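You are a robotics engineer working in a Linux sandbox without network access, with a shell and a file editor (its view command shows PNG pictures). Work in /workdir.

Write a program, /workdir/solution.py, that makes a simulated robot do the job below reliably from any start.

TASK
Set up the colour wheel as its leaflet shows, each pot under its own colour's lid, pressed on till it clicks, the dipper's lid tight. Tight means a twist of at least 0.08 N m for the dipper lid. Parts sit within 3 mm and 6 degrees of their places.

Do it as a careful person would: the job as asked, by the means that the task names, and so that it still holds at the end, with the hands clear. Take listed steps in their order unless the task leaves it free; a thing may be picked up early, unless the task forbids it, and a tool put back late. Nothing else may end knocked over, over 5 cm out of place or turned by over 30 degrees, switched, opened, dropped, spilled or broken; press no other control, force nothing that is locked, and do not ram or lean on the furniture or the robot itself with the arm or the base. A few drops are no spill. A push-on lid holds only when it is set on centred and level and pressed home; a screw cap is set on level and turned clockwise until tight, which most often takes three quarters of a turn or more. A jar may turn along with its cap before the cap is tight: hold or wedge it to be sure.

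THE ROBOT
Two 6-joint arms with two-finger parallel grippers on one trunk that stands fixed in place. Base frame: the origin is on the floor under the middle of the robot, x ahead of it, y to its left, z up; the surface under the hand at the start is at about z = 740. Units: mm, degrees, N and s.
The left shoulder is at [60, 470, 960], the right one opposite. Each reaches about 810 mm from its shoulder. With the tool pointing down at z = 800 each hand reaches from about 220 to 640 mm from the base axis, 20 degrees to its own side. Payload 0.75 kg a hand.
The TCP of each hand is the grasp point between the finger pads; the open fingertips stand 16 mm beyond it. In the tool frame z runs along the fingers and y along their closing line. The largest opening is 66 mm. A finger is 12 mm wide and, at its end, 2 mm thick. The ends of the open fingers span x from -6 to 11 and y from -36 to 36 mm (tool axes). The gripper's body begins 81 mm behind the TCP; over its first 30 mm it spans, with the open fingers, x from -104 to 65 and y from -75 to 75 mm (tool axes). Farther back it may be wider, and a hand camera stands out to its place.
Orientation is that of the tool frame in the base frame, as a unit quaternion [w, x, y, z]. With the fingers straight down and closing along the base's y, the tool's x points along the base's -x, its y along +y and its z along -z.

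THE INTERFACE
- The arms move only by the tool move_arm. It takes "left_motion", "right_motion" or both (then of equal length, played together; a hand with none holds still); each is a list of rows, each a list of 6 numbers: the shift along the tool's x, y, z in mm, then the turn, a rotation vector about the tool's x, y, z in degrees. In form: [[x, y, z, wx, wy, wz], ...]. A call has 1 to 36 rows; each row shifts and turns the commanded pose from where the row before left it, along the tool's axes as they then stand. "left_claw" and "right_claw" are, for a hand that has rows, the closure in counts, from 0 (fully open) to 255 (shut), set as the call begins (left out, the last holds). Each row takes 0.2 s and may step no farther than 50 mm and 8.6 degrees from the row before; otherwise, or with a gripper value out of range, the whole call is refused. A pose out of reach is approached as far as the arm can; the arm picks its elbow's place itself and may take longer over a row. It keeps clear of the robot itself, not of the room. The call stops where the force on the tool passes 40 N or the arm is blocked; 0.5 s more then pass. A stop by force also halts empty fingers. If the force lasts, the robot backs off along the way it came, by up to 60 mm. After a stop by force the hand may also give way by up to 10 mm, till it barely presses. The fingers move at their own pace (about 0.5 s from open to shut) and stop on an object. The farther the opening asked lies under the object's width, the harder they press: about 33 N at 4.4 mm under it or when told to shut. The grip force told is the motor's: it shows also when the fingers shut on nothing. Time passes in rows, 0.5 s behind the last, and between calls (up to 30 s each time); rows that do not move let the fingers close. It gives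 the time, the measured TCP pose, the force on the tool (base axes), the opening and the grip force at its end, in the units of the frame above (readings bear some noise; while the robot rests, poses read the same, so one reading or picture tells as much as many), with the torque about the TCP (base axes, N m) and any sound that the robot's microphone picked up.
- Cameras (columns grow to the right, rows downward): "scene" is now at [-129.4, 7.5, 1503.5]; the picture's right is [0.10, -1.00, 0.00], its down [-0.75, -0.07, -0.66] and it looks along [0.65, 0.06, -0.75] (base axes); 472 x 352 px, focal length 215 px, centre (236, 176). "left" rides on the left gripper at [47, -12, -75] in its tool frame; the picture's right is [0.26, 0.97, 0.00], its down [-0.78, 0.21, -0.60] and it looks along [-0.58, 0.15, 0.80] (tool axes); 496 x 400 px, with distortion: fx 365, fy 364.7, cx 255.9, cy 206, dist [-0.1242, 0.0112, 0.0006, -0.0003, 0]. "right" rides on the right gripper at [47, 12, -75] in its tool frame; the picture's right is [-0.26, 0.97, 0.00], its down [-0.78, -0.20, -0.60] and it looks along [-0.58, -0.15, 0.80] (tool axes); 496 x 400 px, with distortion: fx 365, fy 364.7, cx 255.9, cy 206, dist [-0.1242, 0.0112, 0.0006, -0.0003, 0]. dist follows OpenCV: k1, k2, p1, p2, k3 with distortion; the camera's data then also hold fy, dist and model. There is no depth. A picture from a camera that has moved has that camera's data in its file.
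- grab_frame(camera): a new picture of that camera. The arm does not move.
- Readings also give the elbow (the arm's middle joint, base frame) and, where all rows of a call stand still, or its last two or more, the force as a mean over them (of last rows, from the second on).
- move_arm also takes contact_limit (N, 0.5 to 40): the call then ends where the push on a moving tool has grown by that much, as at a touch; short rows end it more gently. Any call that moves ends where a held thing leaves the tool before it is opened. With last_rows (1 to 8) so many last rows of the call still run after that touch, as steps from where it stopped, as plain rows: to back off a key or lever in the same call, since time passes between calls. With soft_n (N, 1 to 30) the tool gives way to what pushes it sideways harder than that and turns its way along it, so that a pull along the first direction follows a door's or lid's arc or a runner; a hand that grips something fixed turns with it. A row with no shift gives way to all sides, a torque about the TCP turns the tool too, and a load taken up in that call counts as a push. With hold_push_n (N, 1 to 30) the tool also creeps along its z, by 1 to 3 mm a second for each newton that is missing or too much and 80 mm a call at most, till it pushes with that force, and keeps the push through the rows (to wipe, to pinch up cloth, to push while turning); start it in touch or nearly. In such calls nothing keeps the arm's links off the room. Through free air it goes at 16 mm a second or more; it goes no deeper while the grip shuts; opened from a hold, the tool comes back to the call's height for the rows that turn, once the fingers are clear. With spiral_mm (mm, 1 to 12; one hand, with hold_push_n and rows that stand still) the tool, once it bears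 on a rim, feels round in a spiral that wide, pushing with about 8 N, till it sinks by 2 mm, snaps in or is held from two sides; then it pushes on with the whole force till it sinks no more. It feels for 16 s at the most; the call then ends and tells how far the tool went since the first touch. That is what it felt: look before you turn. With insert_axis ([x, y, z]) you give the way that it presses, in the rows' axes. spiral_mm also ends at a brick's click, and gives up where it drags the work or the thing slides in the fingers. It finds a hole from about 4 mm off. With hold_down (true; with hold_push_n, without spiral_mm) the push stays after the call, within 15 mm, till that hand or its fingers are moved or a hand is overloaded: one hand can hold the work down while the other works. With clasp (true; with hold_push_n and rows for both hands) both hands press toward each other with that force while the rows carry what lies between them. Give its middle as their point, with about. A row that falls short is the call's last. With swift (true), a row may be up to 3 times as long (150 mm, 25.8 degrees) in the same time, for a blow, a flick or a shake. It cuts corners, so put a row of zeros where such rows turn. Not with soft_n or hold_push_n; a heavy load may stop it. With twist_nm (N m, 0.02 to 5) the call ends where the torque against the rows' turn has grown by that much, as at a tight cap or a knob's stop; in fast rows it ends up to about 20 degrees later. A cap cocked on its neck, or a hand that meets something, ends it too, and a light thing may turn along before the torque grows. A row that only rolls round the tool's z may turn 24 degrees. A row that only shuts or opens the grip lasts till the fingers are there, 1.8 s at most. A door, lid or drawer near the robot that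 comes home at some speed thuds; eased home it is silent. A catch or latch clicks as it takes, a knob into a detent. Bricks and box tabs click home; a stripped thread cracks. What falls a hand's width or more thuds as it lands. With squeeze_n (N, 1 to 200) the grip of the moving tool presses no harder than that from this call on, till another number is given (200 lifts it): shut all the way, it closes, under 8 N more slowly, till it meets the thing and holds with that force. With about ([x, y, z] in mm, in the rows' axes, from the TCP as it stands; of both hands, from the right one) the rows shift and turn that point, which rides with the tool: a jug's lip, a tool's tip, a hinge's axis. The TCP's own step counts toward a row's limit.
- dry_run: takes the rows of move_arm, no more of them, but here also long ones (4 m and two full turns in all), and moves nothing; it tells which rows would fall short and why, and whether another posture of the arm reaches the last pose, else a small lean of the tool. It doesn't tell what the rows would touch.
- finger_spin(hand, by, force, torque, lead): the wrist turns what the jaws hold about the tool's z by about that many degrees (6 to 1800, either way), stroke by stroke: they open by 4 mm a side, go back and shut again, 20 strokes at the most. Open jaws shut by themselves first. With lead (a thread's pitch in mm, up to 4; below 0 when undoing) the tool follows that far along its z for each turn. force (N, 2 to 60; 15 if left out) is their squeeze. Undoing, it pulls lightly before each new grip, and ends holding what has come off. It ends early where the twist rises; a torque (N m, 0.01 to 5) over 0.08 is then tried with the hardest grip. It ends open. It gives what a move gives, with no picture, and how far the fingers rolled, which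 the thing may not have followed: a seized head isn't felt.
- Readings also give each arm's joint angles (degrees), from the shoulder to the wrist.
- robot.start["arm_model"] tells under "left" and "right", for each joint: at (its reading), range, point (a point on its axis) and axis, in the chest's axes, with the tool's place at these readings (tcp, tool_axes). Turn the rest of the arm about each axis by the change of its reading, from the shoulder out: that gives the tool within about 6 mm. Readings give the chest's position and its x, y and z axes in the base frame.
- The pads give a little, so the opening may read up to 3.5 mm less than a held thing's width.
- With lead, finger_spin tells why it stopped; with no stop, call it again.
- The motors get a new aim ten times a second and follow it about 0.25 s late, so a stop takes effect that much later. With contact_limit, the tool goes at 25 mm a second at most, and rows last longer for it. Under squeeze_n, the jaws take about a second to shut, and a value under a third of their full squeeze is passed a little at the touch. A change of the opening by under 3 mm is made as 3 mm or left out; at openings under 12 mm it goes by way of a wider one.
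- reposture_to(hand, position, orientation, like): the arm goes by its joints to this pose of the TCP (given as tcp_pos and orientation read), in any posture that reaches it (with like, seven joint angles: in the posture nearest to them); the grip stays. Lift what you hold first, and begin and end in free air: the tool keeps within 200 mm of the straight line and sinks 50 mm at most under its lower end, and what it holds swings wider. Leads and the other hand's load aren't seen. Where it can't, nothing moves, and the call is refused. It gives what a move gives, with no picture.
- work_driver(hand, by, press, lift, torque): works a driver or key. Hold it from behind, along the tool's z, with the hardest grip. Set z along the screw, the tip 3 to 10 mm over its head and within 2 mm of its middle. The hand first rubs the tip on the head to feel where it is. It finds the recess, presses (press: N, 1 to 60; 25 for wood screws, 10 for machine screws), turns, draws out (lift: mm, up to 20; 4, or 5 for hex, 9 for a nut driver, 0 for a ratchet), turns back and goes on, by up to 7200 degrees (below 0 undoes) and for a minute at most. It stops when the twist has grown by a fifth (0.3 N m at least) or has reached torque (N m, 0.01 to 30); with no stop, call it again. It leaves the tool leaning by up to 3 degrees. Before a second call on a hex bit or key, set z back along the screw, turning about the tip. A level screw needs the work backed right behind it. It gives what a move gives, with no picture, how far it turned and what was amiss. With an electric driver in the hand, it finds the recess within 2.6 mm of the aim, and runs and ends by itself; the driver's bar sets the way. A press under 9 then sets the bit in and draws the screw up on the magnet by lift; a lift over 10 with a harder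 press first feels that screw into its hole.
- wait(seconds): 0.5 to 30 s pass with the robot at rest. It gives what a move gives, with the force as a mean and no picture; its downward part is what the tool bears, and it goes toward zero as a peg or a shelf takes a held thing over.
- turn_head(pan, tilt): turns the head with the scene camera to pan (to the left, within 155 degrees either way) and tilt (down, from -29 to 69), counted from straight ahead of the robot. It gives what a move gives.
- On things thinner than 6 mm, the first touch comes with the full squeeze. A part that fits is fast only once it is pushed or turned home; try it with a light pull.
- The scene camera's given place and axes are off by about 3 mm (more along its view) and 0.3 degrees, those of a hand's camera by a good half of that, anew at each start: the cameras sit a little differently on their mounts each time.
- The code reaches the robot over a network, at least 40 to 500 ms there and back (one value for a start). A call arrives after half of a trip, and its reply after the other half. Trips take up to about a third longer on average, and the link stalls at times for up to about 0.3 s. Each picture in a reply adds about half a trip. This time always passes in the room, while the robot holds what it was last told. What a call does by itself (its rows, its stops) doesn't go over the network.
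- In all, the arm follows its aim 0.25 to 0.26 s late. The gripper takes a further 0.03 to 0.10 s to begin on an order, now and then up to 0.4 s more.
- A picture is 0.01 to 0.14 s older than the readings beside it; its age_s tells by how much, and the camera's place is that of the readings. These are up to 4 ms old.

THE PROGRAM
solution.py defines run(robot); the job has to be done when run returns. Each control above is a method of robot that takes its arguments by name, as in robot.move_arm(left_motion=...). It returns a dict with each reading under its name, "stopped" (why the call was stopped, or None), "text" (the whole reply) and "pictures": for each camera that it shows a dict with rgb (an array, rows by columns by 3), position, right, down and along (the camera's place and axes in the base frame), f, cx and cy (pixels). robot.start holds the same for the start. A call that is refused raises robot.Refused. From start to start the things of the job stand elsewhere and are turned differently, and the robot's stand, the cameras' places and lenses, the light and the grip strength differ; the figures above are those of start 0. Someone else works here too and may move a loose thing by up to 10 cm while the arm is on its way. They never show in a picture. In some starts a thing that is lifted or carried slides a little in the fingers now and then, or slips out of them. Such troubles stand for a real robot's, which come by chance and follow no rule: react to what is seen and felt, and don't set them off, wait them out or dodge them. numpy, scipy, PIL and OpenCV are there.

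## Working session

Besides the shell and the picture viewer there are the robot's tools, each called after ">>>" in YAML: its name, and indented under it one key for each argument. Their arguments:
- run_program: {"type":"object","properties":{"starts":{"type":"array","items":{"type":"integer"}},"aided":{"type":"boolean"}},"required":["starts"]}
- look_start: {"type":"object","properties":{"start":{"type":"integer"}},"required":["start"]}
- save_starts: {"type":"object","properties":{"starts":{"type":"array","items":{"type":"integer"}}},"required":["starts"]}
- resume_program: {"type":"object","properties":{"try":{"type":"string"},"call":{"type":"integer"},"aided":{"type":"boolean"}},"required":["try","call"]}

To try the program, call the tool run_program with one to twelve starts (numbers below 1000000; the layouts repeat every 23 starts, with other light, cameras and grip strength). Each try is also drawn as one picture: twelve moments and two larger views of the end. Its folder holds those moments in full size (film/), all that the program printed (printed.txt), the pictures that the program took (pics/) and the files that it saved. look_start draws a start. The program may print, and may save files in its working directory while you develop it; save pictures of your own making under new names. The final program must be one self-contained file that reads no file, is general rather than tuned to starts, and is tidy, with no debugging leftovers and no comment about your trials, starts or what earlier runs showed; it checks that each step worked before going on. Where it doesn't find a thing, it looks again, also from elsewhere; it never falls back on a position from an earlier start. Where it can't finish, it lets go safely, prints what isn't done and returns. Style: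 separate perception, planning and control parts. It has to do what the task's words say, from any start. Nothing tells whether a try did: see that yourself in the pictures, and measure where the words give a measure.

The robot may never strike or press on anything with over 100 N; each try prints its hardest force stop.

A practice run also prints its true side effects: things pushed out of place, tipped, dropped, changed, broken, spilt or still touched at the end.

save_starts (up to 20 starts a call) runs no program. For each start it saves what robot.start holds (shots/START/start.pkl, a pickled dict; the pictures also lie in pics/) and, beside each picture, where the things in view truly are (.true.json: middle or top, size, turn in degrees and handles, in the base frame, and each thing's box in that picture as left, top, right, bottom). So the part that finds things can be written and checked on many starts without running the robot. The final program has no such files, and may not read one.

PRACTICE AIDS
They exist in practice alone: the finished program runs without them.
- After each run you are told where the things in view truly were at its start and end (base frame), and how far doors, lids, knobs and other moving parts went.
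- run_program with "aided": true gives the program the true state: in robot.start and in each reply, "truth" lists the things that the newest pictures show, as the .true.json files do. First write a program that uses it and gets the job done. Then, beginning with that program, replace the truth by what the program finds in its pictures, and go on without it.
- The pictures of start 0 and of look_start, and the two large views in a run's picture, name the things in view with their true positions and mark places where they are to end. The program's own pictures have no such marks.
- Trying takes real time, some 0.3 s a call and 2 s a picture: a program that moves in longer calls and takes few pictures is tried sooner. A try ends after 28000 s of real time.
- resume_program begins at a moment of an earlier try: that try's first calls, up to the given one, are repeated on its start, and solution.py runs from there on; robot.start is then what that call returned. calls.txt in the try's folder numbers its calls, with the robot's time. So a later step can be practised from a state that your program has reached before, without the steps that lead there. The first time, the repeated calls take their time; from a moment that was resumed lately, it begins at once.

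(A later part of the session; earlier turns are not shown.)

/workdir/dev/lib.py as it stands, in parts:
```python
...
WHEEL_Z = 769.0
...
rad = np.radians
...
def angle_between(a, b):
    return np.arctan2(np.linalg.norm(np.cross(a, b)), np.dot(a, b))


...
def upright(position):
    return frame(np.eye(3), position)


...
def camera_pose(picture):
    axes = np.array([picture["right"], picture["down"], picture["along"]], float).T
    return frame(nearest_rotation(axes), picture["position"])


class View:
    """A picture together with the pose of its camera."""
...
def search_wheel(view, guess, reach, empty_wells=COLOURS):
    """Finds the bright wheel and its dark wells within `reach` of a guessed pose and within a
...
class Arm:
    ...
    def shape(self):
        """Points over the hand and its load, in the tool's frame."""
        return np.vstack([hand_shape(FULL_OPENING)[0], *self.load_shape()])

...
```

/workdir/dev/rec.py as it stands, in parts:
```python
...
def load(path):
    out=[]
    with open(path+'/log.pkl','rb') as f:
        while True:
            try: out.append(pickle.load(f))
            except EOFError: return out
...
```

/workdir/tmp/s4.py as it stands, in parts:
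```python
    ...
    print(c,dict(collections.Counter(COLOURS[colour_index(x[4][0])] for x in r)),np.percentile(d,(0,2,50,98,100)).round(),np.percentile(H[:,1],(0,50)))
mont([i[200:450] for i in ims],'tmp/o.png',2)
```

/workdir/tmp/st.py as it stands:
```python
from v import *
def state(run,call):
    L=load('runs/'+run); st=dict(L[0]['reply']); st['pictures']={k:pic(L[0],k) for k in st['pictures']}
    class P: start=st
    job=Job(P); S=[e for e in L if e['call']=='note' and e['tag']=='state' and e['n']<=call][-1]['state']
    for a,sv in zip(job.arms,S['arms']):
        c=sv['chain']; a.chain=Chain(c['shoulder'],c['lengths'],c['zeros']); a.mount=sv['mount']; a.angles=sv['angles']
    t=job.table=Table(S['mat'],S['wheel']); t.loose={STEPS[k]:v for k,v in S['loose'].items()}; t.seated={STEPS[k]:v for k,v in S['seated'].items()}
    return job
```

```bash
cd /workdir && cat > tmp/end52.py <<'E'
import glob,cv2,numpy as np,sys
ims=[]
for d in sorted(glob.glob('runs/%s_start*'%sys.argv[1])):
    im=cv2.imread(sorted(glob.glob(d+'/film/11_*.png'))[0])
    h,w=im.shape[:2]
    c=im[int(.30*h):int(.66*h),int(.27*w):int(.75*w)]
    c=cv2.resize(c,(420,236),interpolation=cv2.INTER_CUBIC)
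    cv2.putText(c,d.split('start')[1],(4,16),0,0.6,(0,0,255),2); ims.append(c)
print(h,w)
while len(ims)%3: ims.append(0*ims[0])
cv2.imwrite('tmp/end52.png',np.vstack([np.hstack(ims[i:i+3]) for i in range(0,len(ims),3)]))
E
python3 tmp/end52.py 052
```

```text
400 640
```

View /workdir/tmp/end52.png

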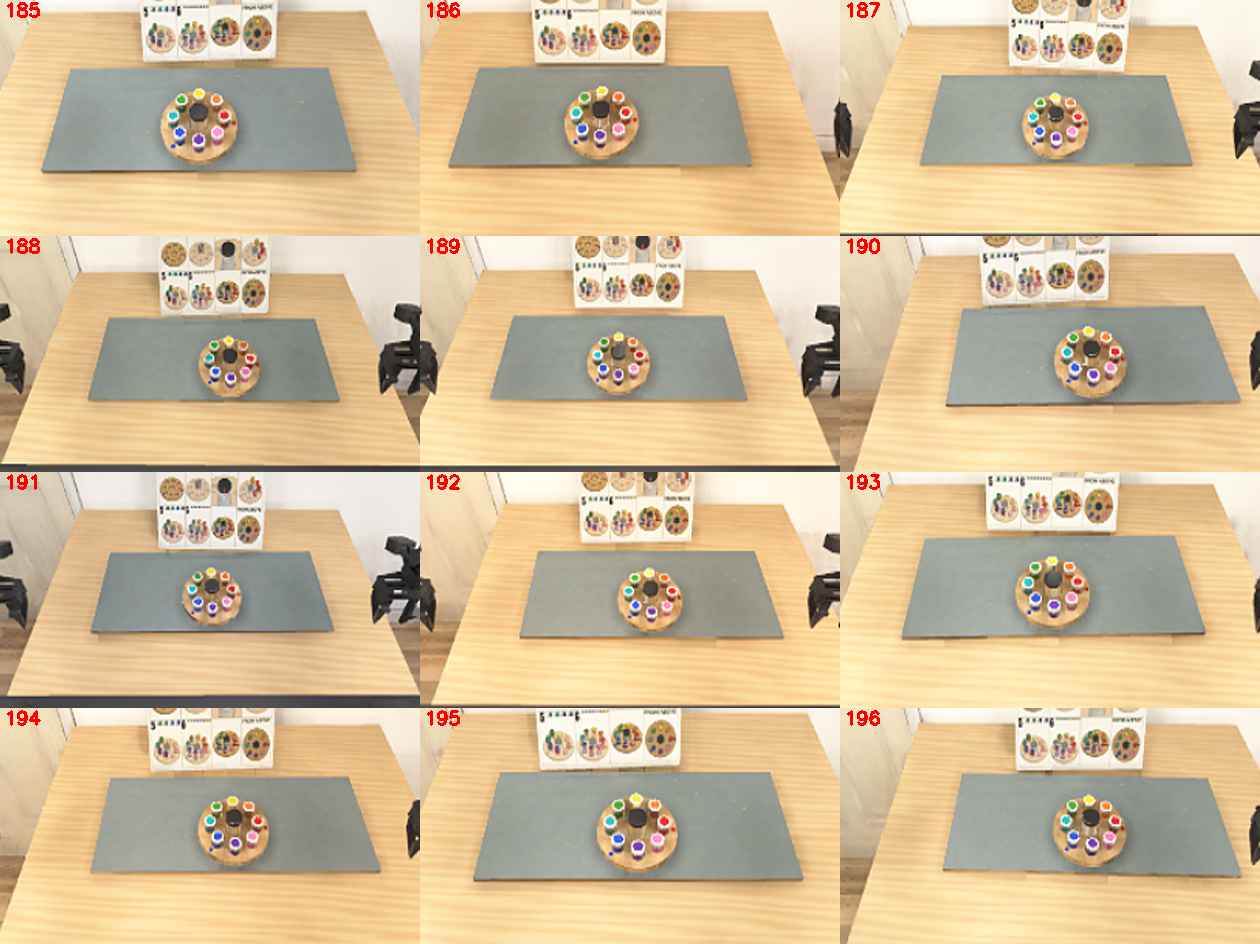

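View /workdir/runs/052_start188/film.png

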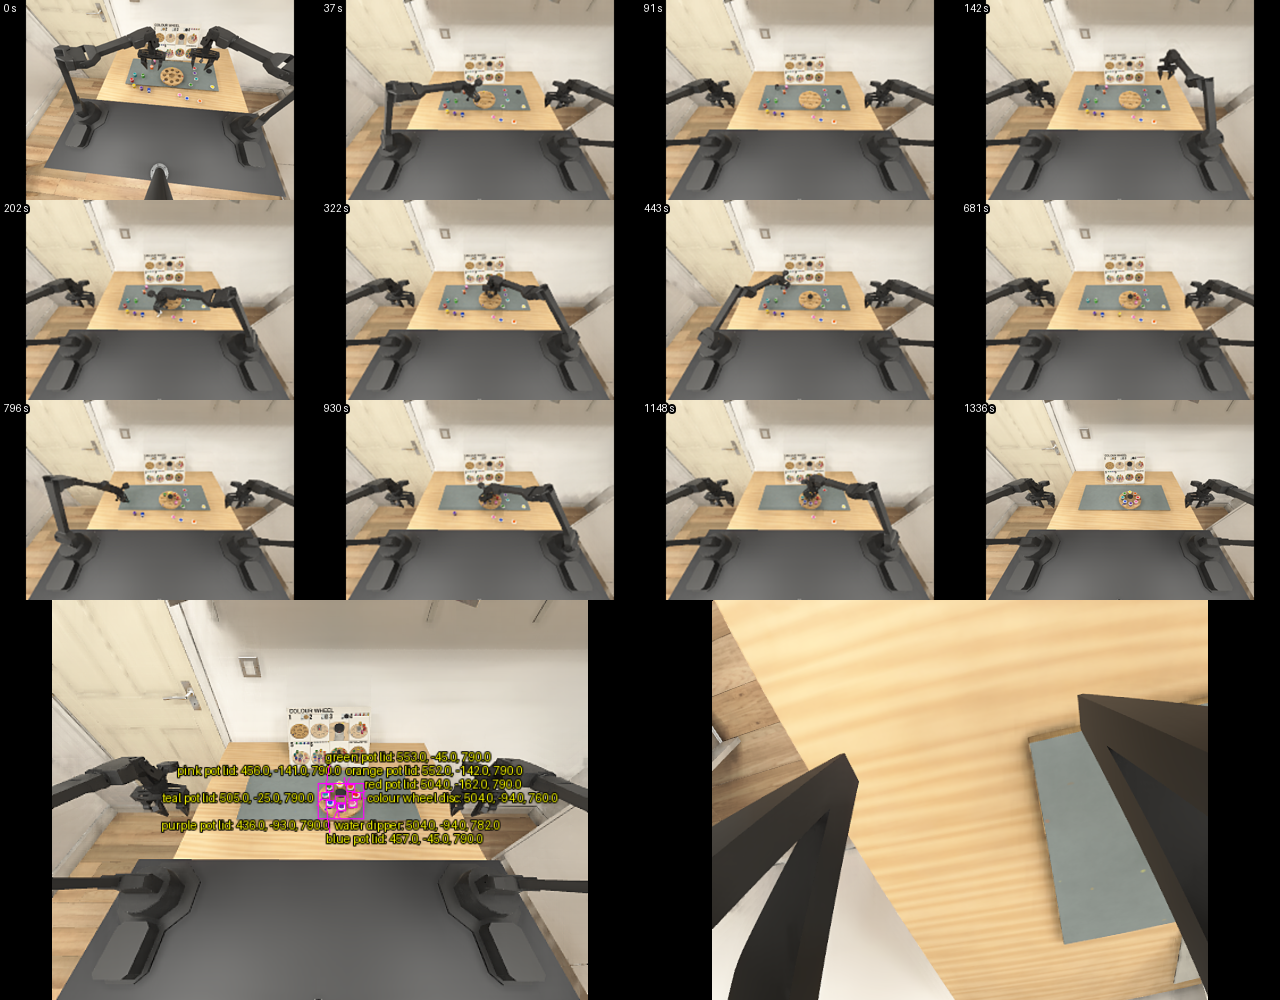

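```bash
cd /workdir && cat runs/052_start188/pics/923_right.json; echo; awk '{print $4,$5,$6,$7,$8,$9}' runs/052_start*/calls.txt | sort | uniq -c; ls runs/052_start188/pics/*.png | head -60 | xargs -n1 basename | tr '\n' ' '
```

```text
{"position": [505.1, -135.9, 917.8], "right": [-0.5346, 0.8451, -0.0069], "down": [0.5203, 0.3355, 0.7853], "along": [0.666, 0.4162, -0.619], "f": 365.0, "cx": 255.9, "cy": 206.0, "fy": 364.7, "dist": [-0.1242, 0.0112, 0.0006, -0.0003, 0], "model": "radial", "age_s": 0.109}
   1818 grab_frame     
   8311 move_arm     
     12 turn_head     
000_left.png 000_right.png 000_scene.png 007_scene.png 009_left.png 012_left.png 014_left.png 017_left.png 019_left.png 022_left.png 024_left.png 027_left.png 029_left.png 034_right.png 037_right.png 039_right.png 042_right.png 044_right.png 047_right.png 049_right.png 052_right.png 054_right.png 059_left.png 064_right.png 069_left.png 071_left.png 074_left.png 076_left.png 078_left.png 081_left.png 086_right.png 088_right.png 090_right.png 092_right.png 095_right.png 097_right.png 099_right.png 102_right.png 104_right.png 109_left.png 112_left.png 114_left.png 116_left.png 119_left.png 126_left.png 136_left.png 138_left.png 140_left.png 143_left.png 148_right.png 155_right.png 158_right.png 160_right.png 164_right.png 171_right.png 187_right.png 189_right.png 191_right.png 193_right.png 195_right.png 
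```

```bash
cd /workdir && cat > tmp/slips52.py <<'E'
from st import *
import glob,json,os
def load_pics(d):
    out=[]
    for f in sorted(glob.glob(d+'/pics/*.json'),key=lambda f:int(os.path.basename(f).split('_')[0])):
        if 'true' in f or 'scene' in f: continue
        j=json.load(open(f)); j['file']=f[:-5]+'.png'; j['n']=int(os.path.basename(f).split('_')[0]); out.append(j)
    return out
d='runs/052_start188'
w=upright([510,-40,WHEEL_Z])
for j in load_pics(d)[2:22]:
    j['rgb']=cv2.imread(j['file'])[...,::-1]; v=View(j,camera_pose(j)); p,c=search_wheel(v,w,140)
    print(j['n'],j['file'][-9:-4],'camera z %.0f'%j['position'][2],'wheel',p[:2,3].round(),'%.2f'%c)
ims=[]
for d in sorted(glob.glob('runs/052_start*')):
    P=load_pics(d); aim=[np.array(j['position'])+185*np.array(j['along']) for j in P]; k=25; groups=[]
    while k<len(P)-1:
        m=k
        while m+1<len(P) and np.linalg.norm(aim[m+1]-aim[k])<32 and 735<aim[m+1][2]<815 and 735<aim[k][2]<815 and angle_between(np.array(P[m+1]['along']),np.array(P[m]['along']))>rad(12): m+=1
        if m-k>=2: groups.append((k,m))
        k=m+1
    print(d,[(P[a]['n'],aim[a].round().tolist()) for a,b in groups])
    for a,b in groups:
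        im=cv2.imread(P[(a+b)//2]['file'])[106:306,156:356].copy(); cv2.putText(im,d[-3:]+':%d'%P[a]['n'],(3,14),0,0.5,(0,0,255),1); ims.append(cv2.resize(im,(156,156)))
while len(ims)%8: ims.append(0*ims[0])
cv2.imwrite('tmp/o.png',np.vstack([np.hstack(ims[i:i+8]) for i in range(0,len(ims),8)]))
E
python3 tmp/slips52.py
```

```text
9 _left camera z 1023 wheel [508. -37.] 0.80
12 _left camera z 940 wheel [506. -38.] 0.75
14 _left camera z 1043 wheel [510. -36.] 0.80
17 _left camera z 943 wheel [507. -38.] 0.71
19 _left camera z 963 wheel [510. -37.] 0.78
22 _left camera z 1047 wheel [508. -36.] 0.80
24 _left camera z 930 wheel [508. -40.] 0.79
27 _left camera z 930 wheel [507. -37.] 0.77
29 _left camera z 906 wheel [507. -38.] 0.75
34 right camera z 1043 wheel [507. -86.] 0.75
37 right camera z 974 wheel [498. -92.] 0.73
39 right camera z 1060 wheel [501. -84.] 0.78
42 right camera z 943 wheel [498. -91.] 0.73
44 right camera z 978 wheel [507. -86.] 0.73
47 right camera z 1062 wheel [498. -85.] 0.79
49 right camera z 936 wheel [506. -88.] 0.71
52 right camera z 932 wheel [500. -85.] 0.77
54 right camera z 925 wheel [502. -90.] 0.70
59 _left camera z 998 wheel [504. -90.] 0.80
64 right camera z 1048 wheel [498. -84.] 0.79
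runs/052_start185 [(105, [629.0, 326.0, 774.0]), (130, [630.0, 329.0, 777.0]), (137, [686.0, 382.0, 772.0]), (144, [701.0, 416.0, 767.0]), (153, [631.0, 329.0, 775.0]), (160, [547.0, 338.0, 778.0]), (192, [519.0, 5.0, 784.0])]
runs/052_start186 [(105, [535.0, 411.0, 780.0]), (141, [513.0, 56.0, 787.0])]
runs/052_start187 [(105, [640.0, 190.0, 773.0]), (143, [507.0, -47.0, 780.0]), (287, [455.0, -88.0, 777.0]), (507, [478.0, 114.0, 767.0]), (516, [562.0, 123.0, 765.0])]
runs/052_start188 [(112, [654.0, 227.0, 774.0]), (138, [351.0, -1.0, 765.0]), (155, [346.0, 7.0, 767.0]), (191, [508.0, -86.0, 782.0]), (598, [458.0, 126.0, 770.0])]
runs/052_start189 [(105, [520.0, 311.0, 779.0]), (142, [511.0, 18.0, 782.0]), (282, [355.0, 322.0, 762.0])]
runs/052_start190 [(106, [579.0, 232.0, 778.0]), (137, [347.0, -27.0, 765.0]), (169, [510.0, -144.0, 784.0]), (422, [351.0, 15.0, 758.0]), (431, [284.0, 25.0, 761.0])]
runs/052_start191 [(105, [527.0, 308.0, 776.0]), (136, [362.0, 9.0, 770.0]), (167, [524.0, -28.0, 791.0]), (271, [619.0, 122.0, 775.0]), (280, [577.0, 155.0, 771.0])]
runs/052_start192 [(105, [610.0, 189.0, 777.0]), (135, [296.0, -10.0, 765.0]), (170, [512.0, -85.0, 781.0]), (475, [487.0, 84.0, 772.0]), (483, [578.0, 103.0, 768.0])]
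runs/052_start193 [(122, [540.0, 301.0, 778.0]), (150, [308.0, -0.0, 770.0]), (169, [365.0, -8.0, 767.0]), (181, [323.0, 1.0, 765.0]), (278, [521.0, -37.0, 779.0]), (527, [569.0, 299.0, 772.0]), (570, [590.0, -37.0, 801.0]), (635, [572.0, 301.0, 770.0]), (729, [571.0, 261.0, 772.0])]
runs/052_start194 [(108, [625.0, 137.0, 773.0]), (138, [353.0, -4.0, 766.0]), (173, [518.0, -82.0, 782.0]), (354, [352.0, 1.0, 760.0]), (363, [309.0, -44.0, 762.0])]
runs/052_start195 [(155, [632.0, 293.0, 768.0]), (194, [524.0, -45.0, 792.0]), (293, [632.0, 97.0, 776.0]), (304, [629.0, 98.0, 774.0]), (881, [459.0, -412.0, 761.0]), (889, [535.0, -373.0, 763.0])]
runs/052_start196 [(105, [542.0, 242.0, 776.0]), (133, [303.0, -17.0, 767.0]), (163, [514.0, -138.0, 784.0]), (370, [421.0, 207.0, 767.0]), (379, [473.0, 124.0, 768.0])]
```

View /workdir/tmp/o.png

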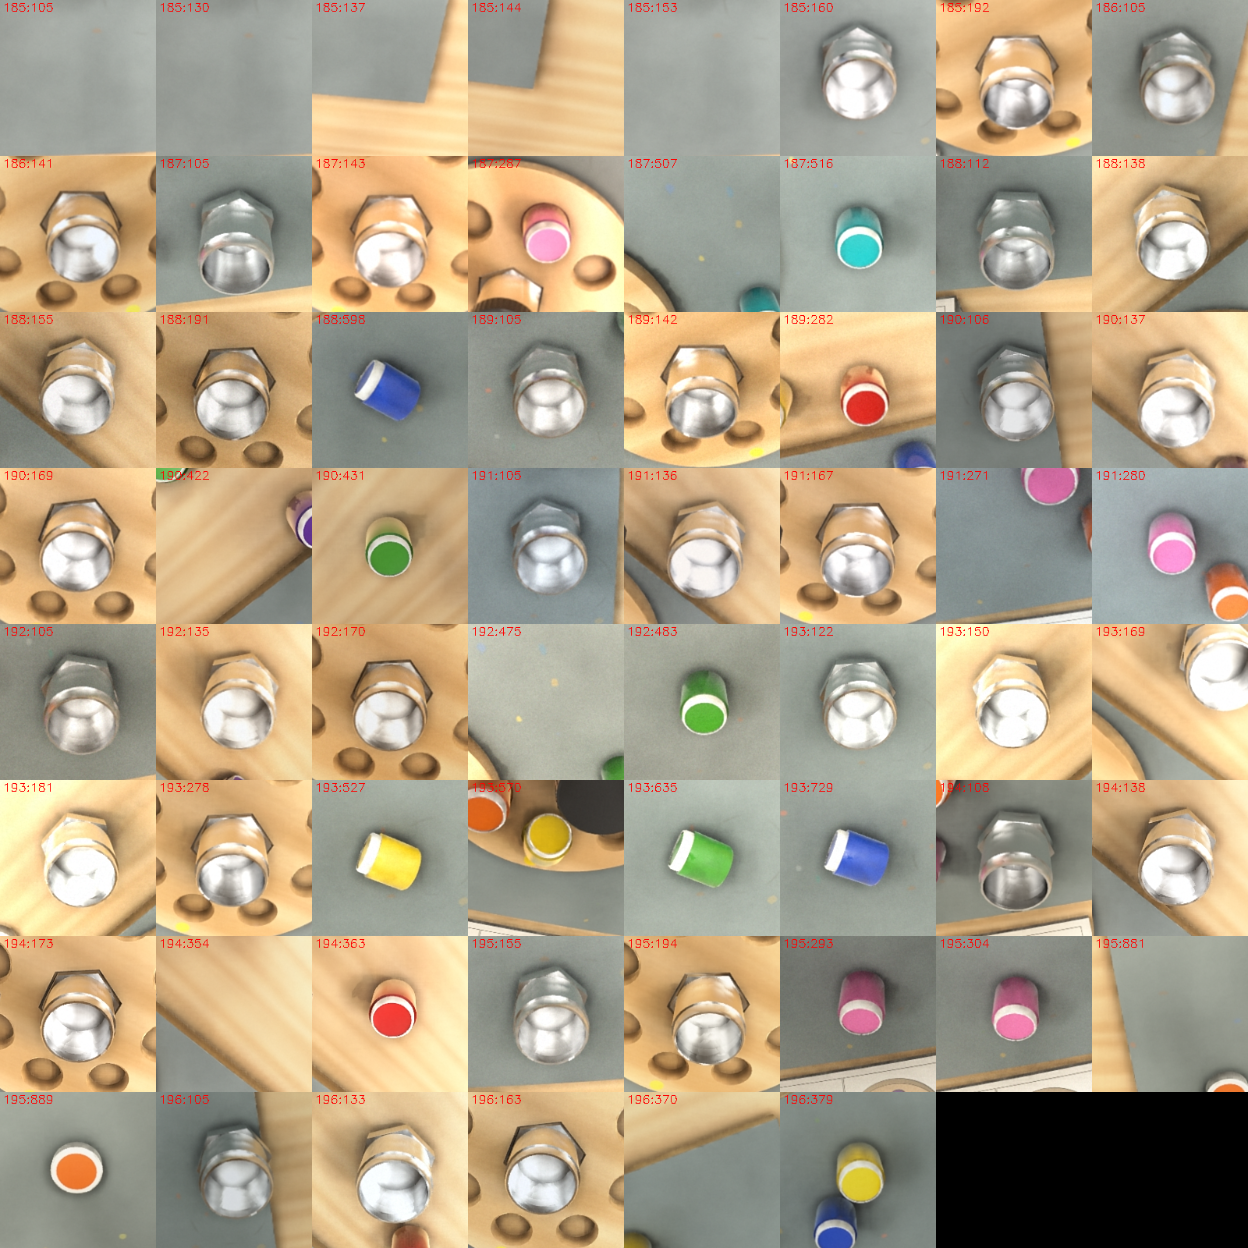

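>>> run_program:
  starts: [197,198,199,200,201,202,203,204,205,206,207]

```text
start 197: the program ran to its end; ended at 1291 s after 892 calls; force stops 0; side effects: none; picture: runs/053_start197/film.png
truly, at the start (base frame, mm): colour wheel disc middle [510.0, -40.0, 760.0], turned -90.0 degrees; yellow paint pot middle [445.0, 110.0, 769.0], turned -67.0 degrees; orange paint pot middle [654.0, 154.0, 769.0], turned -171.0 degrees; red paint pot middle [347.0, 115.0, 755.0], turned -91.0 degrees; pink paint pot middle [645.0, 91.0, 769.0], turned 51.0 degrees; purple paint pot middle [377.0, 163.0, 757.0], turned 70.0 degrees; blue paint pot middle [334.0, 379.0, 755.0], turned 102.0 degrees; teal paint pot middle [435.0, 279.0, 769.0], turned 75.0 degrees; green paint pot middle [453.0, 224.0, 769.0], turned -92.0 degrees; water dipper middle [538.0, 318.0, 777.0], turned -163.0 degrees; yellow pot lid middle [346.0, -403.0, 745.0], turned 119.0 degrees; orange pot lid middle [484.0, -418.0, 757.0], turned 156.0 degrees; red pot lid middle [633.0, -234.0, 757.0], turned -118.0 degrees; pink pot lid middle [327.0, -149.0, 745.0], turned 117.0 degrees; purple pot lid middle [563.0, -253.0, 757.0], turned -112.0 degrees; blue pot lid middle [349.0, -240.0, 745.0], turned -147.0 degrees
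truly, at the end (base frame, mm): colour wheel disc middle [510.0, -40.0, 760.0], turned -90.0 degrees; yellow paint pot middle [578.0, -40.0, 774.0], turned -98.0 degrees; red paint pot middle [510.0, -108.0, 774.0], turned 69.0 degrees; pink paint pot middle [462.0, -87.0, 774.0], turned -18.0 degrees; purple paint pot middle [442.0, -39.0, 774.0], turned 79.0 degrees; blue paint pot middle [462.0, 9.0, 774.0], turned -125.0 degrees; teal paint pot middle [511.0, 28.0, 774.0], turned 94.0 degrees; green paint pot middle [559.0, 8.0, 774.0], turned -34.0 degrees; water dipper middle [510.0, -40.0, 782.0], turned 149.0 degrees; orange pot lid middle [558.0, -89.0, 790.0], turned 165.0 degrees; red pot lid middle [510.0, -108.0, 790.0], turned -98.0 degrees; pink pot lid middle [462.0, -87.0, 790.0], turned 117.0 degrees; purple pot lid middle [442.0, -39.0, 790.0], turned -82.0 degrees; blue pot lid middle [462.0, 9.0, 790.0], turned -88.0 degrees; teal pot lid middle [511.0, 28.0, 790.0], turned 152.0 degrees; green pot lid middle [559.0, 8.0, 790.0], turned 48.0 degrees

start 198: the program ran to its end; ended at 1232 s after 847 calls; force stops 0; side effects: none; picture: runs/053_start198/film.png
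truly, at the start (base frame, mm): colour wheel disc middle [510.0, 60.0, 760.0], turned -90.0 degrees; yellow paint pot middle [349.0, 236.0, 755.0], turned -88.0 degrees; orange paint pot middle [628.0, 266.0, 769.0], turned 82.0 degrees; red paint pot middle [509.0, 330.0, 769.0], turned -93.0 degrees; pink paint pot middle [665.0, 184.0, 769.0], turned -49.0 degrees; purple paint pot middle [359.0, -29.0, 757.0], turned -165.0 degrees; blue paint pot middle [444.0, 421.0, 769.0], turned -95.0 degrees; teal paint pot middle [376.0, 183.0, 757.0], turned -5.0 degrees; green paint pot middle [500.0, 386.0, 769.0], turned -34.0 degrees; water dipper middle [594.0, 356.0, 777.0], turned 25.0 degrees; yellow pot lid middle [491.0, -285.0, 757.0], turned -116.0 degrees; orange pot lid middle [281.0, -240.0, 745.0], turned -97.0 degrees; red pot lid middle [641.0, -115.0, 757.0], turned 139.0 degrees; pink pot lid middle [433.0, -90.0, 757.0], turned -90.0 degrees; purple pot lid middle [569.0, -90.0, 757.0], turned -90.0 degrees; blue pot lid middle [407.0, -146.0, 757.0], turned -13.0 degrees
truly, at the end (base frame, mm): colour wheel disc middle [510.0, 60.0, 760.0], turned -90.0 degrees; yellow paint pot middle [579.0, 59.0, 774.0], turned -79.0 degrees; orange paint pot middle [558.0, 12.0, 774.0], turned 72.0 degrees; red paint pot middle [510.0, -9.0, 774.0], turned -164.0 degrees; water dipper middle [510.0, 60.0, 782.0], turned -32.0 degrees; yellow pot lid middle [579.0, 59.0, 790.0], turned -86.0 degrees; orange pot lid middle [558.0, 12.0, 790.0], turned 33.0 degrees; red pot lid middle [510.0, -9.0, 790.0], turned 138.0 degrees; pink pot lid middle [463.0, 12.0, 790.0], turned -79.0 degrees; purple pot lid middle [443.0, 60.0, 790.0], turned -71.0 degrees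; blue pot lid middle [463.0, 108.0, 790.0], turned 18.0 degrees; teal pot lid middle [510.0, 127.0, 790.0], turned 107.0 degrees; green pot lid middle [558.0, 107.0, 790.0], turned -60.0 degrees; dipper lid middle [510.0, 60.0, 805.0], turned 16.0 degrees

start 199: the program ran to its end; ended at 1422 s after 898 calls; force stops 0; side effects: none; picture: runs/053_start199/film.png
truly, at the start (base frame, mm): colour wheel disc middle [510.0, 10.0, 760.0], turned -90.0 degrees; yellow paint pot middle [337.0, 257.0, 757.0], turned 135.0 degrees; orange paint pot middle [640.0, 154.0, 769.0], turned 148.0 degrees; red paint pot middle [504.0, 270.0, 769.0], turned 81.0 degrees; pink paint pot middle [632.0, 207.0, 769.0], turned 76.0 degrees; purple paint pot middle [357.0, -63.0, 757.0], turned -107.0 degrees; blue paint pot middle [487.0, 199.0, 769.0], turned 53.0 degrees; teal paint pot middle [349.0, 335.0, 757.0], turned -131.0 degrees; green paint pot middle [376.0, 161.0, 757.0], turned 165.0 degrees; water dipper middle [571.0, 385.0, 777.0], turned -34.0 degrees; yellow pot lid middle [448.0, -343.0, 757.0], turned -156.0 degrees; orange pot lid middle [500.0, -364.0, 757.0], turned -178.0 degrees; red pot lid middle [569.0, -206.0, 757.0], turned -90.0 degrees; pink pot lid middle [413.0, -121.0, 757.0], turned -3.0 degrees; purple pot lid middle [599.0, -149.0, 757.0], turned 139.0 degrees; blue pot lid middle [433.0, -206.0, 757.0], turned -90.0 degrees
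truly, at the end (base frame, mm): colour wheel disc middle [511.0, 9.0, 760.0], turned -90.0 degrees; yellow paint pot middle [579.0, 9.0, 774.0], turned 11.0 degrees; orange paint pot middle [558.0, -39.0, 774.0], turned 117.0 degrees; green paint pot middle [559.0, 57.0, 774.0], turned 124.0 degrees; water dipper middle [511.0, 9.0, 782.0], turned -89.0 degrees; yellow pot lid middle [579.0, 9.0, 790.0], turned -116.0 degrees; orange pot lid middle [558.0, -39.0, 790.0], turned 172.0 degrees; red pot lid middle [511.0, -58.0, 790.0], turned -90.0 degrees; pink pot lid middle [463.0, -39.0, 790.0], turned -5.0 degrees; purple pot lid middle [443.0, 10.0, 790.0], turned 158.0 degrees; blue pot lid middle [462.0, 57.0, 790.0], turned -122.0 degrees; teal pot lid middle [511.0, 77.0, 790.0], turned -20.0 degrees; green pot lid middle [559.0, 57.0, 790.0], turned 35.0 degrees; dipper lid middle [511.0, 9.0, 805.0], turned 31.0 degrees

start 200: the program ran to its end; ended at 1091 s after 756 calls; force stops 0; side effects: none; picture: runs/053_start200/film.png
truly, at the start (base frame, mm): colour wheel disc middle [510.0, 60.0, 760.0], turned -90.0 degrees; yellow paint pot middle [374.0, 309.0, 757.0], turned 71.0 degrees; orange paint pot middle [641.0, 270.0, 769.0], turned -74.0 degrees; red paint pot middle [363.0, 256.0, 757.0], turned -99.0 degrees; pink paint pot middle [663.0, 133.0, 769.0], turned -122.0 degrees; purple paint pot middle [411.0, 414.0, 769.0], turned -158.0 degrees; blue paint pot middle [505.0, 241.0, 769.0], turned 3.0 degrees; teal paint pot middle [464.0, 388.0, 769.0], turned 90.0 degrees; green paint pot middle [494.0, 288.0, 769.0], turned 171.0 degrees; water dipper middle [617.0, 377.0, 777.0], turned 18.0 degrees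; yellow pot lid middle [354.0, -189.0, 745.0], turned 166.0 degrees; orange pot lid middle [318.0, -279.0, 745.0], turned 170.0 degrees; red pot lid middle [621.0, -98.0, 757.0], turned 29.0 degrees; pink pot lid middle [487.0, -93.0, 757.0], turned -155.0 degrees; purple pot lid middle [546.0, -106.0, 757.0], turned 164.0 degrees; blue pot lid middle [318.0, -19.0, 745.0], turned 111.0 degrees
truly, at the end (base frame, mm): colour wheel disc middle [510.0, 60.0, 760.0], turned -90.0 degrees; yellow paint pot middle [578.0, 60.0, 774.0], turned -19.0 degrees; orange paint pot middle [559.0, 12.0, 774.0], turned -84.0 degrees; red paint pot middle [510.0, -8.0, 774.0], turned 151.0 degrees; water dipper middle [511.0, 60.0, 782.0], turned -30.0 degrees; yellow pot lid middle [578.0, 60.0, 790.0], turned 176.0 degrees; orange pot lid middle [559.0, 12.0, 790.0], turned 69.0 degrees; red pot lid middle [510.0, -8.0, 790.0], turned 68.0 degrees; pink pot lid middle [463.0, 12.0, 790.0], turned -144.0 degrees; purple pot lid middle [442.0, 60.0, 790.0], turned 172.0 degrees; blue pot lid middle [463.0, 108.0, 790.0], turned 127.0 degrees; teal pot lid middle [510.0, 128.0, 790.0], turned -60.0 degrees; green pot lid middle [558.0, 108.0, 790.0], turned -168.0 degrees; dipper lid middle [511.0, 60.0, 805.0], turned 52.0 degrees

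start 201: the program ran to its end; ended at 1128 s after 767 calls; force stops 0; side effects: none; picture: runs/053_start201/film.png
truly, at the start (base frame, mm): colour wheel disc middle [510.0, -40.0, 760.0], turned -90.0 degrees; yellow paint pot middle [475.0, 188.0, 769.0], turned -15.0 degrees; orange paint pot middle [592.0, 145.0, 769.0], turned 88.0 degrees; red paint pot middle [471.0, 313.0, 769.0], turned -103.0 degrees; pink paint pot middle [646.0, 127.0, 769.0], turned 58.0 degrees; purple paint pot middle [373.0, 160.0, 757.0], turned -139.0 degrees; blue paint pot middle [399.0, 290.0, 769.0], turned 161.0 degrees; teal paint pot middle [471.0, 92.0, 769.0], turned 168.0 degrees; green paint pot middle [398.0, 231.0, 769.0], turned 167.0 degrees; water dipper middle [609.0, 297.0, 777.0], turned -28.0 degrees; yellow pot lid middle [442.0, -262.0, 757.0], turned -64.0 degrees; orange pot lid middle [454.0, -344.0, 757.0], turned 68.0 degrees; red pot lid middle [667.0, -176.0, 757.0], turned -161.0 degrees; pink pot lid middle [433.0, -190.0, 757.0], turned -90.0 degrees; purple pot lid middle [664.0, -70.0, 757.0], turned 140.0 degrees; blue pot lid middle [351.0, -186.0, 745.0], turned -95.0 degrees
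truly, at the end (base frame, mm): colour wheel disc middle [510.0, -39.0, 760.0], turned -90.0 degrees; yellow paint pot middle [579.0, -39.0, 774.0], turned -95.0 degrees; red paint pot middle [510.0, -108.0, 774.0], turned -164.0 degrees; pink paint pot middle [463.0, -87.0, 774.0], turned 38.0 degrees; purple paint pot middle [442.0, -39.0, 774.0], turned 168.0 degrees; blue paint pot middle [462.0, 9.0, 774.0], turned 111.0 degrees; teal paint pot middle [511.0, 29.0, 774.0], turned 168.0 degrees; green paint pot middle [559.0, 8.0, 774.0], turned 86.0 degrees; water dipper middle [510.0, -39.0, 782.0], turned -92.0 degrees; yellow pot lid middle [579.0, -39.0, 790.0], turned -134.0 degrees; orange pot lid middle [558.0, -88.0, 790.0], turned 59.0 degrees; red pot lid middle [510.0, -108.0, 790.0], turned -171.0 degrees; pink pot lid middle [463.0, -87.0, 790.0], turned -100.0 degrees; purple pot lid middle [442.0, -39.0, 790.0], turned -150.0 degrees; blue pot lid middle [462.0, 9.0, 790.0], turned -45.0 degrees; teal pot lid middle [511.0, 29.0, 790.0], turned 162.0 degrees

start 202: the program ran to its end; ended at 1978 s after 1309 calls; force stops 0; side effects: none; picture: runs/053_start202/film.png
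truly, at the start (base frame, mm): colour wheel disc middle [510.0, -40.0, 760.0], turned -90.0 degrees; yellow paint pot middle [344.0, 214.0, 757.0], turned -5.0 degrees; orange paint pot middle [633.0, 131.0, 769.0], turned -46.0 degrees; red paint pot middle [481.0, 235.0, 769.0], turned -34.0 degrees; pink paint pot middle [641.0, 183.0, 769.0], turned 98.0 degrees; purple paint pot middle [482.0, 145.0, 769.0], turned 105.0 degrees; blue paint pot middle [494.0, 294.0, 769.0], turned 25.0 degrees; teal paint pot middle [378.0, 84.0, 757.0], turned 163.0 degrees; green paint pot middle [426.0, 290.0, 769.0], turned -89.0 degrees; water dipper middle [573.0, 327.0, 777.0], turned 58.0 degrees; yellow pot lid middle [396.0, -336.0, 757.0], turned 9.0 degrees; orange pot lid middle [502.0, -352.0, 757.0], turned -140.0 degrees; red pot lid middle [625.0, -258.0, 757.0], turned 119.0 degrees; pink pot lid middle [337.0, -130.0, 745.0], turned -171.0 degrees; purple pot lid middle [650.0, -159.0, 757.0], turned -87.0 degrees; blue pot lid middle [268.0, -120.0, 745.0], turned 136.0 degrees
truly, at the end (base frame, mm): colour wheel disc middle [511.0, -42.0, 760.0], turned -91.0 degrees; water dipper middle [511.0, -42.0, 782.0], turned 28.0 degrees; yellow pot lid middle [580.0, -43.0, 790.0], turned 118.0 degrees; orange pot lid middle [559.0, -91.0, 790.0], turned -100.0 degrees; red pot lid middle [511.0, -110.0, 790.0], turned 139.0 degrees; pink pot lid middle [463.0, -89.0, 790.0], turned 168.0 degrees; purple pot lid middle [444.0, -41.0, 790.0], turned -67.0 degrees; blue pot lid middle [464.0, 7.0, 790.0], turned 67.0 degrees; teal pot lid middle [513.0, 26.0, 790.0], turned -30.0 degrees; green pot lid middle [560.0, 6.0, 790.0], turned 99.0 degrees;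 dipper lid middle [511.0, -42.0, 805.0], turned -49.0 degrees

start 203: the program ran to its end; ended at 1224 s after 802 calls; force stops 0; side effects: none; picture: runs/053_start203/film.png
truly, at the start (base frame, mm): colour wheel disc middle [518.0, -23.0, 760.0], turned -91.0 degrees; yellow paint pot middle [480.0, 344.0, 769.0], turned -98.0 degrees; orange paint pot middle [564.0, 180.0, 769.0], turned 20.0 degrees; red paint pot middle [485.0, 144.0, 769.0], turned 170.0 degrees; pink paint pot middle [635.0, 173.0, 769.0], turned -127.0 degrees; purple paint pot middle [422.0, 118.0, 769.0], turned -71.0 degrees; blue paint pot middle [508.0, 203.0, 769.0], turned 79.0 degrees; teal paint pot middle [360.0, 223.0, 757.0], turned 109.0 degrees; green paint pot middle [369.0, 151.0, 757.0], turned 15.0 degrees; water dipper middle [617.0, 288.0, 777.0], turned -25.0 degrees; yellow pot lid middle [453.0, -340.0, 757.0], turned -91.0 degrees; orange pot lid middle [461.0, -402.0, 757.0], turned 159.0 degrees; red pot lid middle [660.0, -160.0, 757.0], turned 114.0 degrees; pink pot lid middle [326.0, -196.0, 745.0], turned 168.0 degrees; purple pot lid middle [653.0, -238.0, 757.0], turned 38.0 degrees; blue pot lid middle [436.0, -175.0, 757.0], turned 77.0 degrees
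truly, at the end (base frame, mm): colour wheel disc middle [519.0, -24.0, 760.0], turned -91.0 degrees; yellow paint pot middle [587.0, -26.0, 774.0], turned 169.0 degrees; orange paint pot middle [567.0, -73.0, 774.0], turned -21.0 degrees; pink paint pot middle [471.0, -71.0, 774.0], turned -143.0 degrees; purple paint pot middle [452.0, -22.0, 774.0], turned -80.0 degrees; blue paint pot middle [472.0, 25.0, 774.0], turned 69.0 degrees; teal paint pot middle [520.0, 44.0, 774.0], turned 148.0 degrees; green paint pot middle [568.0, 23.0, 774.0], turned 104.0 degrees; water dipper middle [519.0, -24.0, 782.0], turned -33.0 degrees; yellow pot lid middle [587.0, -26.0, 790.0], turned 19.0 degrees; orange pot lid middle [567.0, -73.0, 790.0], turned -131.0 degrees; red pot lid middle [518.0, -92.0, 790.0], turned 114.0 degrees; pink pot lid middle [471.0, -71.0, 790.0], turned 158.0 degrees; purple pot lid middle [452.0, -22.0, 790.0], turned 66.0 degrees; blue pot lid middle [472.0, 25.0, 790.0], turned 116.0 degrees; teal pot lid middle [520.0, 44.0, 790.0], turned 69.0 degrees

start 204: the program ran to its end; ended at 1236 s after 860 calls; force stops 0; side effects: none; picture: runs/053_start204/film.png
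truly, at the start (base frame, mm): colour wheel disc middle [510.0, -140.0, 760.0], turned -90.0 degrees; yellow paint pot middle [488.0, 9.0, 769.0], turned 6.0 degrees; orange paint pot middle [662.0, -29.0, 769.0], turned -25.0 degrees; red paint pot middle [488.0, 88.0, 769.0], turned 122.0 degrees; pink paint pot middle [645.0, -108.0, 769.0], turned 112.0 degrees; purple paint pot middle [406.0, 56.0, 769.0], turned -179.0 degrees; blue paint pot middle [431.0, 155.0, 769.0], turned 88.0 degrees; teal paint pot middle [374.0, 112.0, 757.0], turned 43.0 degrees; green paint pot middle [352.0, 219.0, 755.0], turned -92.0 degrees; water dipper middle [558.0, 200.0, 777.0], turned -179.0 degrees; yellow pot lid middle [463.0, -415.0, 757.0], turned -109.0 degrees; orange pot lid middle [334.0, -450.0, 745.0], turned -133.0 degrees; red pot lid middle [655.0, -300.0, 757.0], turned 158.0 degrees; pink pot lid middle [274.0, -206.0, 745.0], turned -125.0 degrees; purple pot lid middle [573.0, -320.0, 757.0], turned -133.0 degrees; blue pot lid middle [433.0, -356.0, 757.0], turned -90.0 degrees
truly, at the end (base frame, mm): colour wheel disc middle [511.0, -139.0, 760.0], turned -90.0 degrees; yellow paint pot middle [578.0, -139.0, 774.0], turned -14.0 degrees; orange paint pot middle [558.0, -188.0, 774.0], turned -168.0 degrees; red paint pot middle [510.0, -207.0, 774.0], turned 102.0 degrees; pink paint pot middle [462.0, -187.0, 774.0], turned 81.0 degrees; purple paint pot middle [443.0, -139.0, 774.0], turned 179.0 degrees; blue paint pot middle [463.0, -91.0, 774.0], turned 48.0 degrees; teal paint pot middle [511.0, -71.0, 774.0], turned 31.0 degrees; green paint pot middle [559.0, -91.0, 774.0], turned -38.0 degrees; water dipper middle [511.0, -140.0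, 782.0], turned 149.0 degrees; yellow pot lid middle [578.0, -139.0, 790.0], turned -50.0 degrees; orange pot lid middle [558.0, -188.0, 790.0], turned -114.0 degrees; red pot lid middle [510.0, -207.0, 790.0], turned -179.0 degrees; pink pot lid middle [462.0, -187.0, 790.0], turned 176.0 degrees; purple pot lid middle [443.0, -139.0, 790.0], turned -113.0 degrees; blue pot lid middle [463.0, -91.0, 790.0], turned -61.0 degrees

start 205: the program ran to its end; ended at 1424 s after 924 calls; force stops 0; side effects: none; picture: runs/053_start205/film.png
truly, at the start (base frame, mm): colour wheel disc middle [517.0, 40.0, 760.0], turned -91.0 degrees; yellow paint pot middle [471.0, 227.0, 769.0], turned -148.0 degrees; orange paint pot middle [669.0, 68.0, 769.0], turned 70.0 degrees; red paint pot middle [409.0, 274.0, 769.0], turned 81.0 degrees; pink paint pot middle [661.0, 185.0, 769.0], turned -146.0 degrees; purple paint pot middle [359.0, 351.0, 755.0], turned 90.0 degrees; blue paint pot middle [460.0, 378.0, 769.0], turned -95.0 degrees; teal paint pot middle [335.0, 297.0, 757.0], turned 26.0 degrees; green paint pot middle [443.0, 323.0, 769.0], turned -91.0 degrees; water dipper middle [546.0, 395.0, 777.0], turned -58.0 degrees; yellow pot lid middle [393.0, -220.0, 753.0], turned -81.0 degrees; orange pot lid middle [479.0, -315.0, 757.0], turned -130.0 degrees; red pot lid middle [608.0, -164.0, 757.0], turned -11.0 degrees; pink pot lid middle [274.0, -48.0, 745.0], turned -121.0 degrees; purple pot lid middle [666.0, -95.0, 757.0], turned 84.0 degrees; blue pot lid middle [364.0, -21.0, 745.0], turned -19.0 degrees
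truly, at the end (base frame, mm): colour wheel disc middle [518.0, 39.0, 760.0], turned -91.0 degrees; yellow paint pot middle [586.0, 38.0, 774.0], turned -100.0 degrees; orange paint pot middle [566.0, -9.0, 774.0], turned -70.0 degrees; water dipper middle [518.0, 39.0, 782.0], turned -92.0 degrees; yellow pot lid middle [586.0, 38.0, 790.0], turned -156.0 degrees; orange pot lid middle [566.0, -9.0, 790.0], turned 170.0 degrees; pink pot lid middle [469.0, -9.0, 790.0], turned -162.0 degrees; purple pot lid middle [450.0, 40.0, 790.0], turned 174.0 degrees; blue pot lid middle [470.0, 87.0, 790.0], turned -1.0 degrees; teal pot lid middle [519.0, 107.0, 790.0], turned -34.0 degrees; green pot lid middle [567.0, 86.0, 790.0], turned -30.0 degrees; dipper lid middle [518.0, 39.0, 805.0], turned 17.0 degrees

start 206: the program ran to its end; ended at 1359 s after 812 calls; force stops 0; side effects: none; picture: runs/053_start206/film.png
truly, at the start (base frame, mm): colour wheel disc middle [510.0, -140.0, 760.0], turned -90.0 degrees; yellow paint pot middle [377.0, 160.0, 757.0], turned 22.0 degrees; orange paint pot middle [553.0, 50.0, 769.0], turned -178.0 degrees; red paint pot middle [361.0, 63.0, 757.0], turned -29.0 degrees; pink paint pot middle [655.0, -100.0, 769.0], turned 123.0 degrees; purple paint pot middle [436.0, 168.0, 769.0], turned -179.0 degrees; blue paint pot middle [365.0, 228.0, 755.0], turned 88.0 degrees; teal paint pot middle [453.0, 19.0, 769.0], turned 58.0 degrees; green paint pot middle [454.0, 224.0, 769.0], turned -56.0 degrees; water dipper middle [640.0, 101.0, 777.0], turned 156.0 degrees; yellow pot lid middle [351.0, -362.0, 745.0], turned -122.0 degrees; orange pot lid middle [460.0, -404.0, 757.0], turned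 152.0 degrees; red pot lid middle [632.0, -290.0, 757.0], turned -142.0 degrees; pink pot lid middle [386.0, -291.0, 752.0], turned -121.0 degrees; purple pot lid middle [590.0, -351.0, 757.0], turned -45.0 degrees; blue pot lid middle [510.0, -326.0, 757.0], turned -171.0 degrees
truly, at the end (base frame, mm): colour wheel disc middle [510.0, -140.0, 760.0], turned -90.0 degrees; yellow paint pot middle [578.0, -140.0, 774.0], turned -29.0 degrees; orange paint pot middle [558.0, -187.0, 774.0], turned 97.0 degrees; red paint pot middle [510.0, -208.0, 774.0], turned -60.0 degrees; pink paint pot middle [461.0, -187.0, 774.0], turned 144.0 degrees; purple paint pot middle [442.0, -140.0, 774.0], turned 117.0 degrees; blue paint pot middle [462.0, -92.0, 774.0], turned -95.0 degrees; teal paint pot middle [510.0, -71.0, 774.0], turned 70.0 degrees; green paint pot middle [558.0, -92.0, 774.0], turned -126.0 degrees; water dipper middle [510.0, -140.0, 782.0], turned 148.0 degrees; yellow pot lid middle [578.0, -140.0, 790.0], turned 175.0 degrees; orange pot lid middle [558.0, -187.0, 790.0], turned 173.0 degrees; red pot lid middle [510.0, -208.0, 790.0], turned -132.0 degrees; pink pot lid middle [461.0, -187.0, 790.0], turned 85.0 degrees; purple pot lid middle [442.0, -140.0, 790.0], turned -24.0 degrees; blue pot lid middle [462.0, -92.0, 790.0], turned -151.0 degrees

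start 207: the program ran to its end; ended at 1138 s after 748 calls; force stops 0; side effects: none; picture: runs/053_start207/film.png
truly, at the start (base frame, mm): colour wheel disc middle [510.0, 60.0, 760.0], turned -90.0 degrees; yellow paint pot middle [450.0, 260.0, 769.0], turned -123.0 degrees; orange paint pot middle [628.0, 281.0, 769.0], turned -147.0 degrees; red paint pot middle [454.0, 404.0, 769.0], turned -104.0 degrees; pink paint pot middle [653.0, 107.0, 769.0], turned -71.0 degrees; purple paint pot middle [399.0, 198.0, 769.0], turned -167.0 degrees; blue paint pot middle [400.0, 396.0, 769.0], turned 170.0 degrees; teal paint pot middle [438.0, 317.0, 769.0], turned 11.0 degrees; green paint pot middle [344.0, 302.0, 757.0], turned 43.0 degrees; water dipper middle [639.0, 360.0, 777.0], turned 64.0 degrees; yellow pot lid middle [326.0, -266.0, 745.0], turned -18.0 degrees; orange pot lid middle [443.0, -296.0, 757.0], turned 68.0 degrees; red pot lid middle [645.0, -132.0, 757.0], turned -36.0 degrees; pink pot lid middle [388.0, -81.0, 753.0], turned 71.0 degrees; purple pot lid middle [542.0, -81.0, 757.0], turned 103.0 degrees; blue pot lid middle [433.0, -156.0, 757.0], turned -90.0 degrees
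truly, at the end (base frame, mm): colour wheel disc middle [510.0, 60.0, 760.0], turned -90.0 degrees; yellow paint pot middle [578.0, 60.0, 774.0], turned -94.0 degrees; orange paint pot middle [558.0, 12.0, 774.0], turned -178.0 degrees; red paint pot middle [510.0, -8.0, 774.0], turned 154.0 degrees; water dipper middle [510.0, 60.0, 782.0], turned 29.0 degrees; yellow pot lid middle [578.0, 60.0, 790.0], turned 32.0 degrees; orange pot lid middle [558.0, 12.0, 790.0], turned -179.0 degrees; red pot lid middle [510.0, -8.0, 790.0], turned 4.0 degrees; pink pot lid middle [461.0, 12.0, 790.0], turned -63.0 degrees; purple pot lid middle [442.0, 61.0, 790.0], turned 115.0 degrees; blue pot lid middle [462.0, 108.0, 790.0], turned -51.0 degrees; teal pot lid middle [511.0, 128.0, 790.0], turned 9.0 degrees; green pot lid middle [558.0, 108.0, 790.0], turned -179.0 degrees; dipper lid middle [510.0, 60.0, 805.0], turned -17.0 degrees
```

```bash
cd /workdir && for d in runs/053_start*; do echo "$d printed: [$(cat $d/printed.txt)] $(cmp $d/solution.py solution.py && echo same)"; done; python3 tmp/end52.py 053; python3 - <<'E'
s=open('/workdir/tmp/slips52.py').read()
a=s.index("d='runs/052_start188'"); b=s.index("ims=[]")
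s=s[:a]+s[b:]
s=s.replace("runs/052_start*","runs/053_start*").replace("(156,156)","(124,124)").replace("%8","%10").replace("i+8","i+10").replace("len(ims),8","len(ims),10")
s=s.replace("print(d,[(P[a]['n'],aim[a].round().tolist()) for a,b in groups])","print(d,[P[a]['n'] for a,b in groups])")
open('/workdir/tmp/slips53.py','w').write(s)
E
python3 tmp/slips53.py
```

```text
runs/053_start197 printed: [] same
runs/053_start198 printed: [] same
runs/053_start199 printed: [] same
runs/053_start200 printed: [] same
runs/053_start201 printed: [] same
runs/053_start202 printed: [] same
runs/053_start203 printed: [] same
runs/053_start204 printed: [] same
runs/053_start205 printed: [] same
runs/053_start206 printed: [] same
runs/053_start207 printed: [] same
400 640
runs/053_start197 [105, 136, 169, 340, 597]
runs/053_start198 [133, 165, 394]
runs/053_start199 [105, 145, 419, 461, 683]
runs/053_start200 [105, 137]
runs/053_start201 [127, 159]
runs/053_start202 [122, 161, 406, 986]
runs/053_start203 [105, 147]
runs/053_start204 [105, 135, 172, 449]
runs/053_start205 [121, 151, 168, 179, 484, 542, 938]
runs/053_start206 [105, 137, 172]
runs/053_start207 [105, 136]
```

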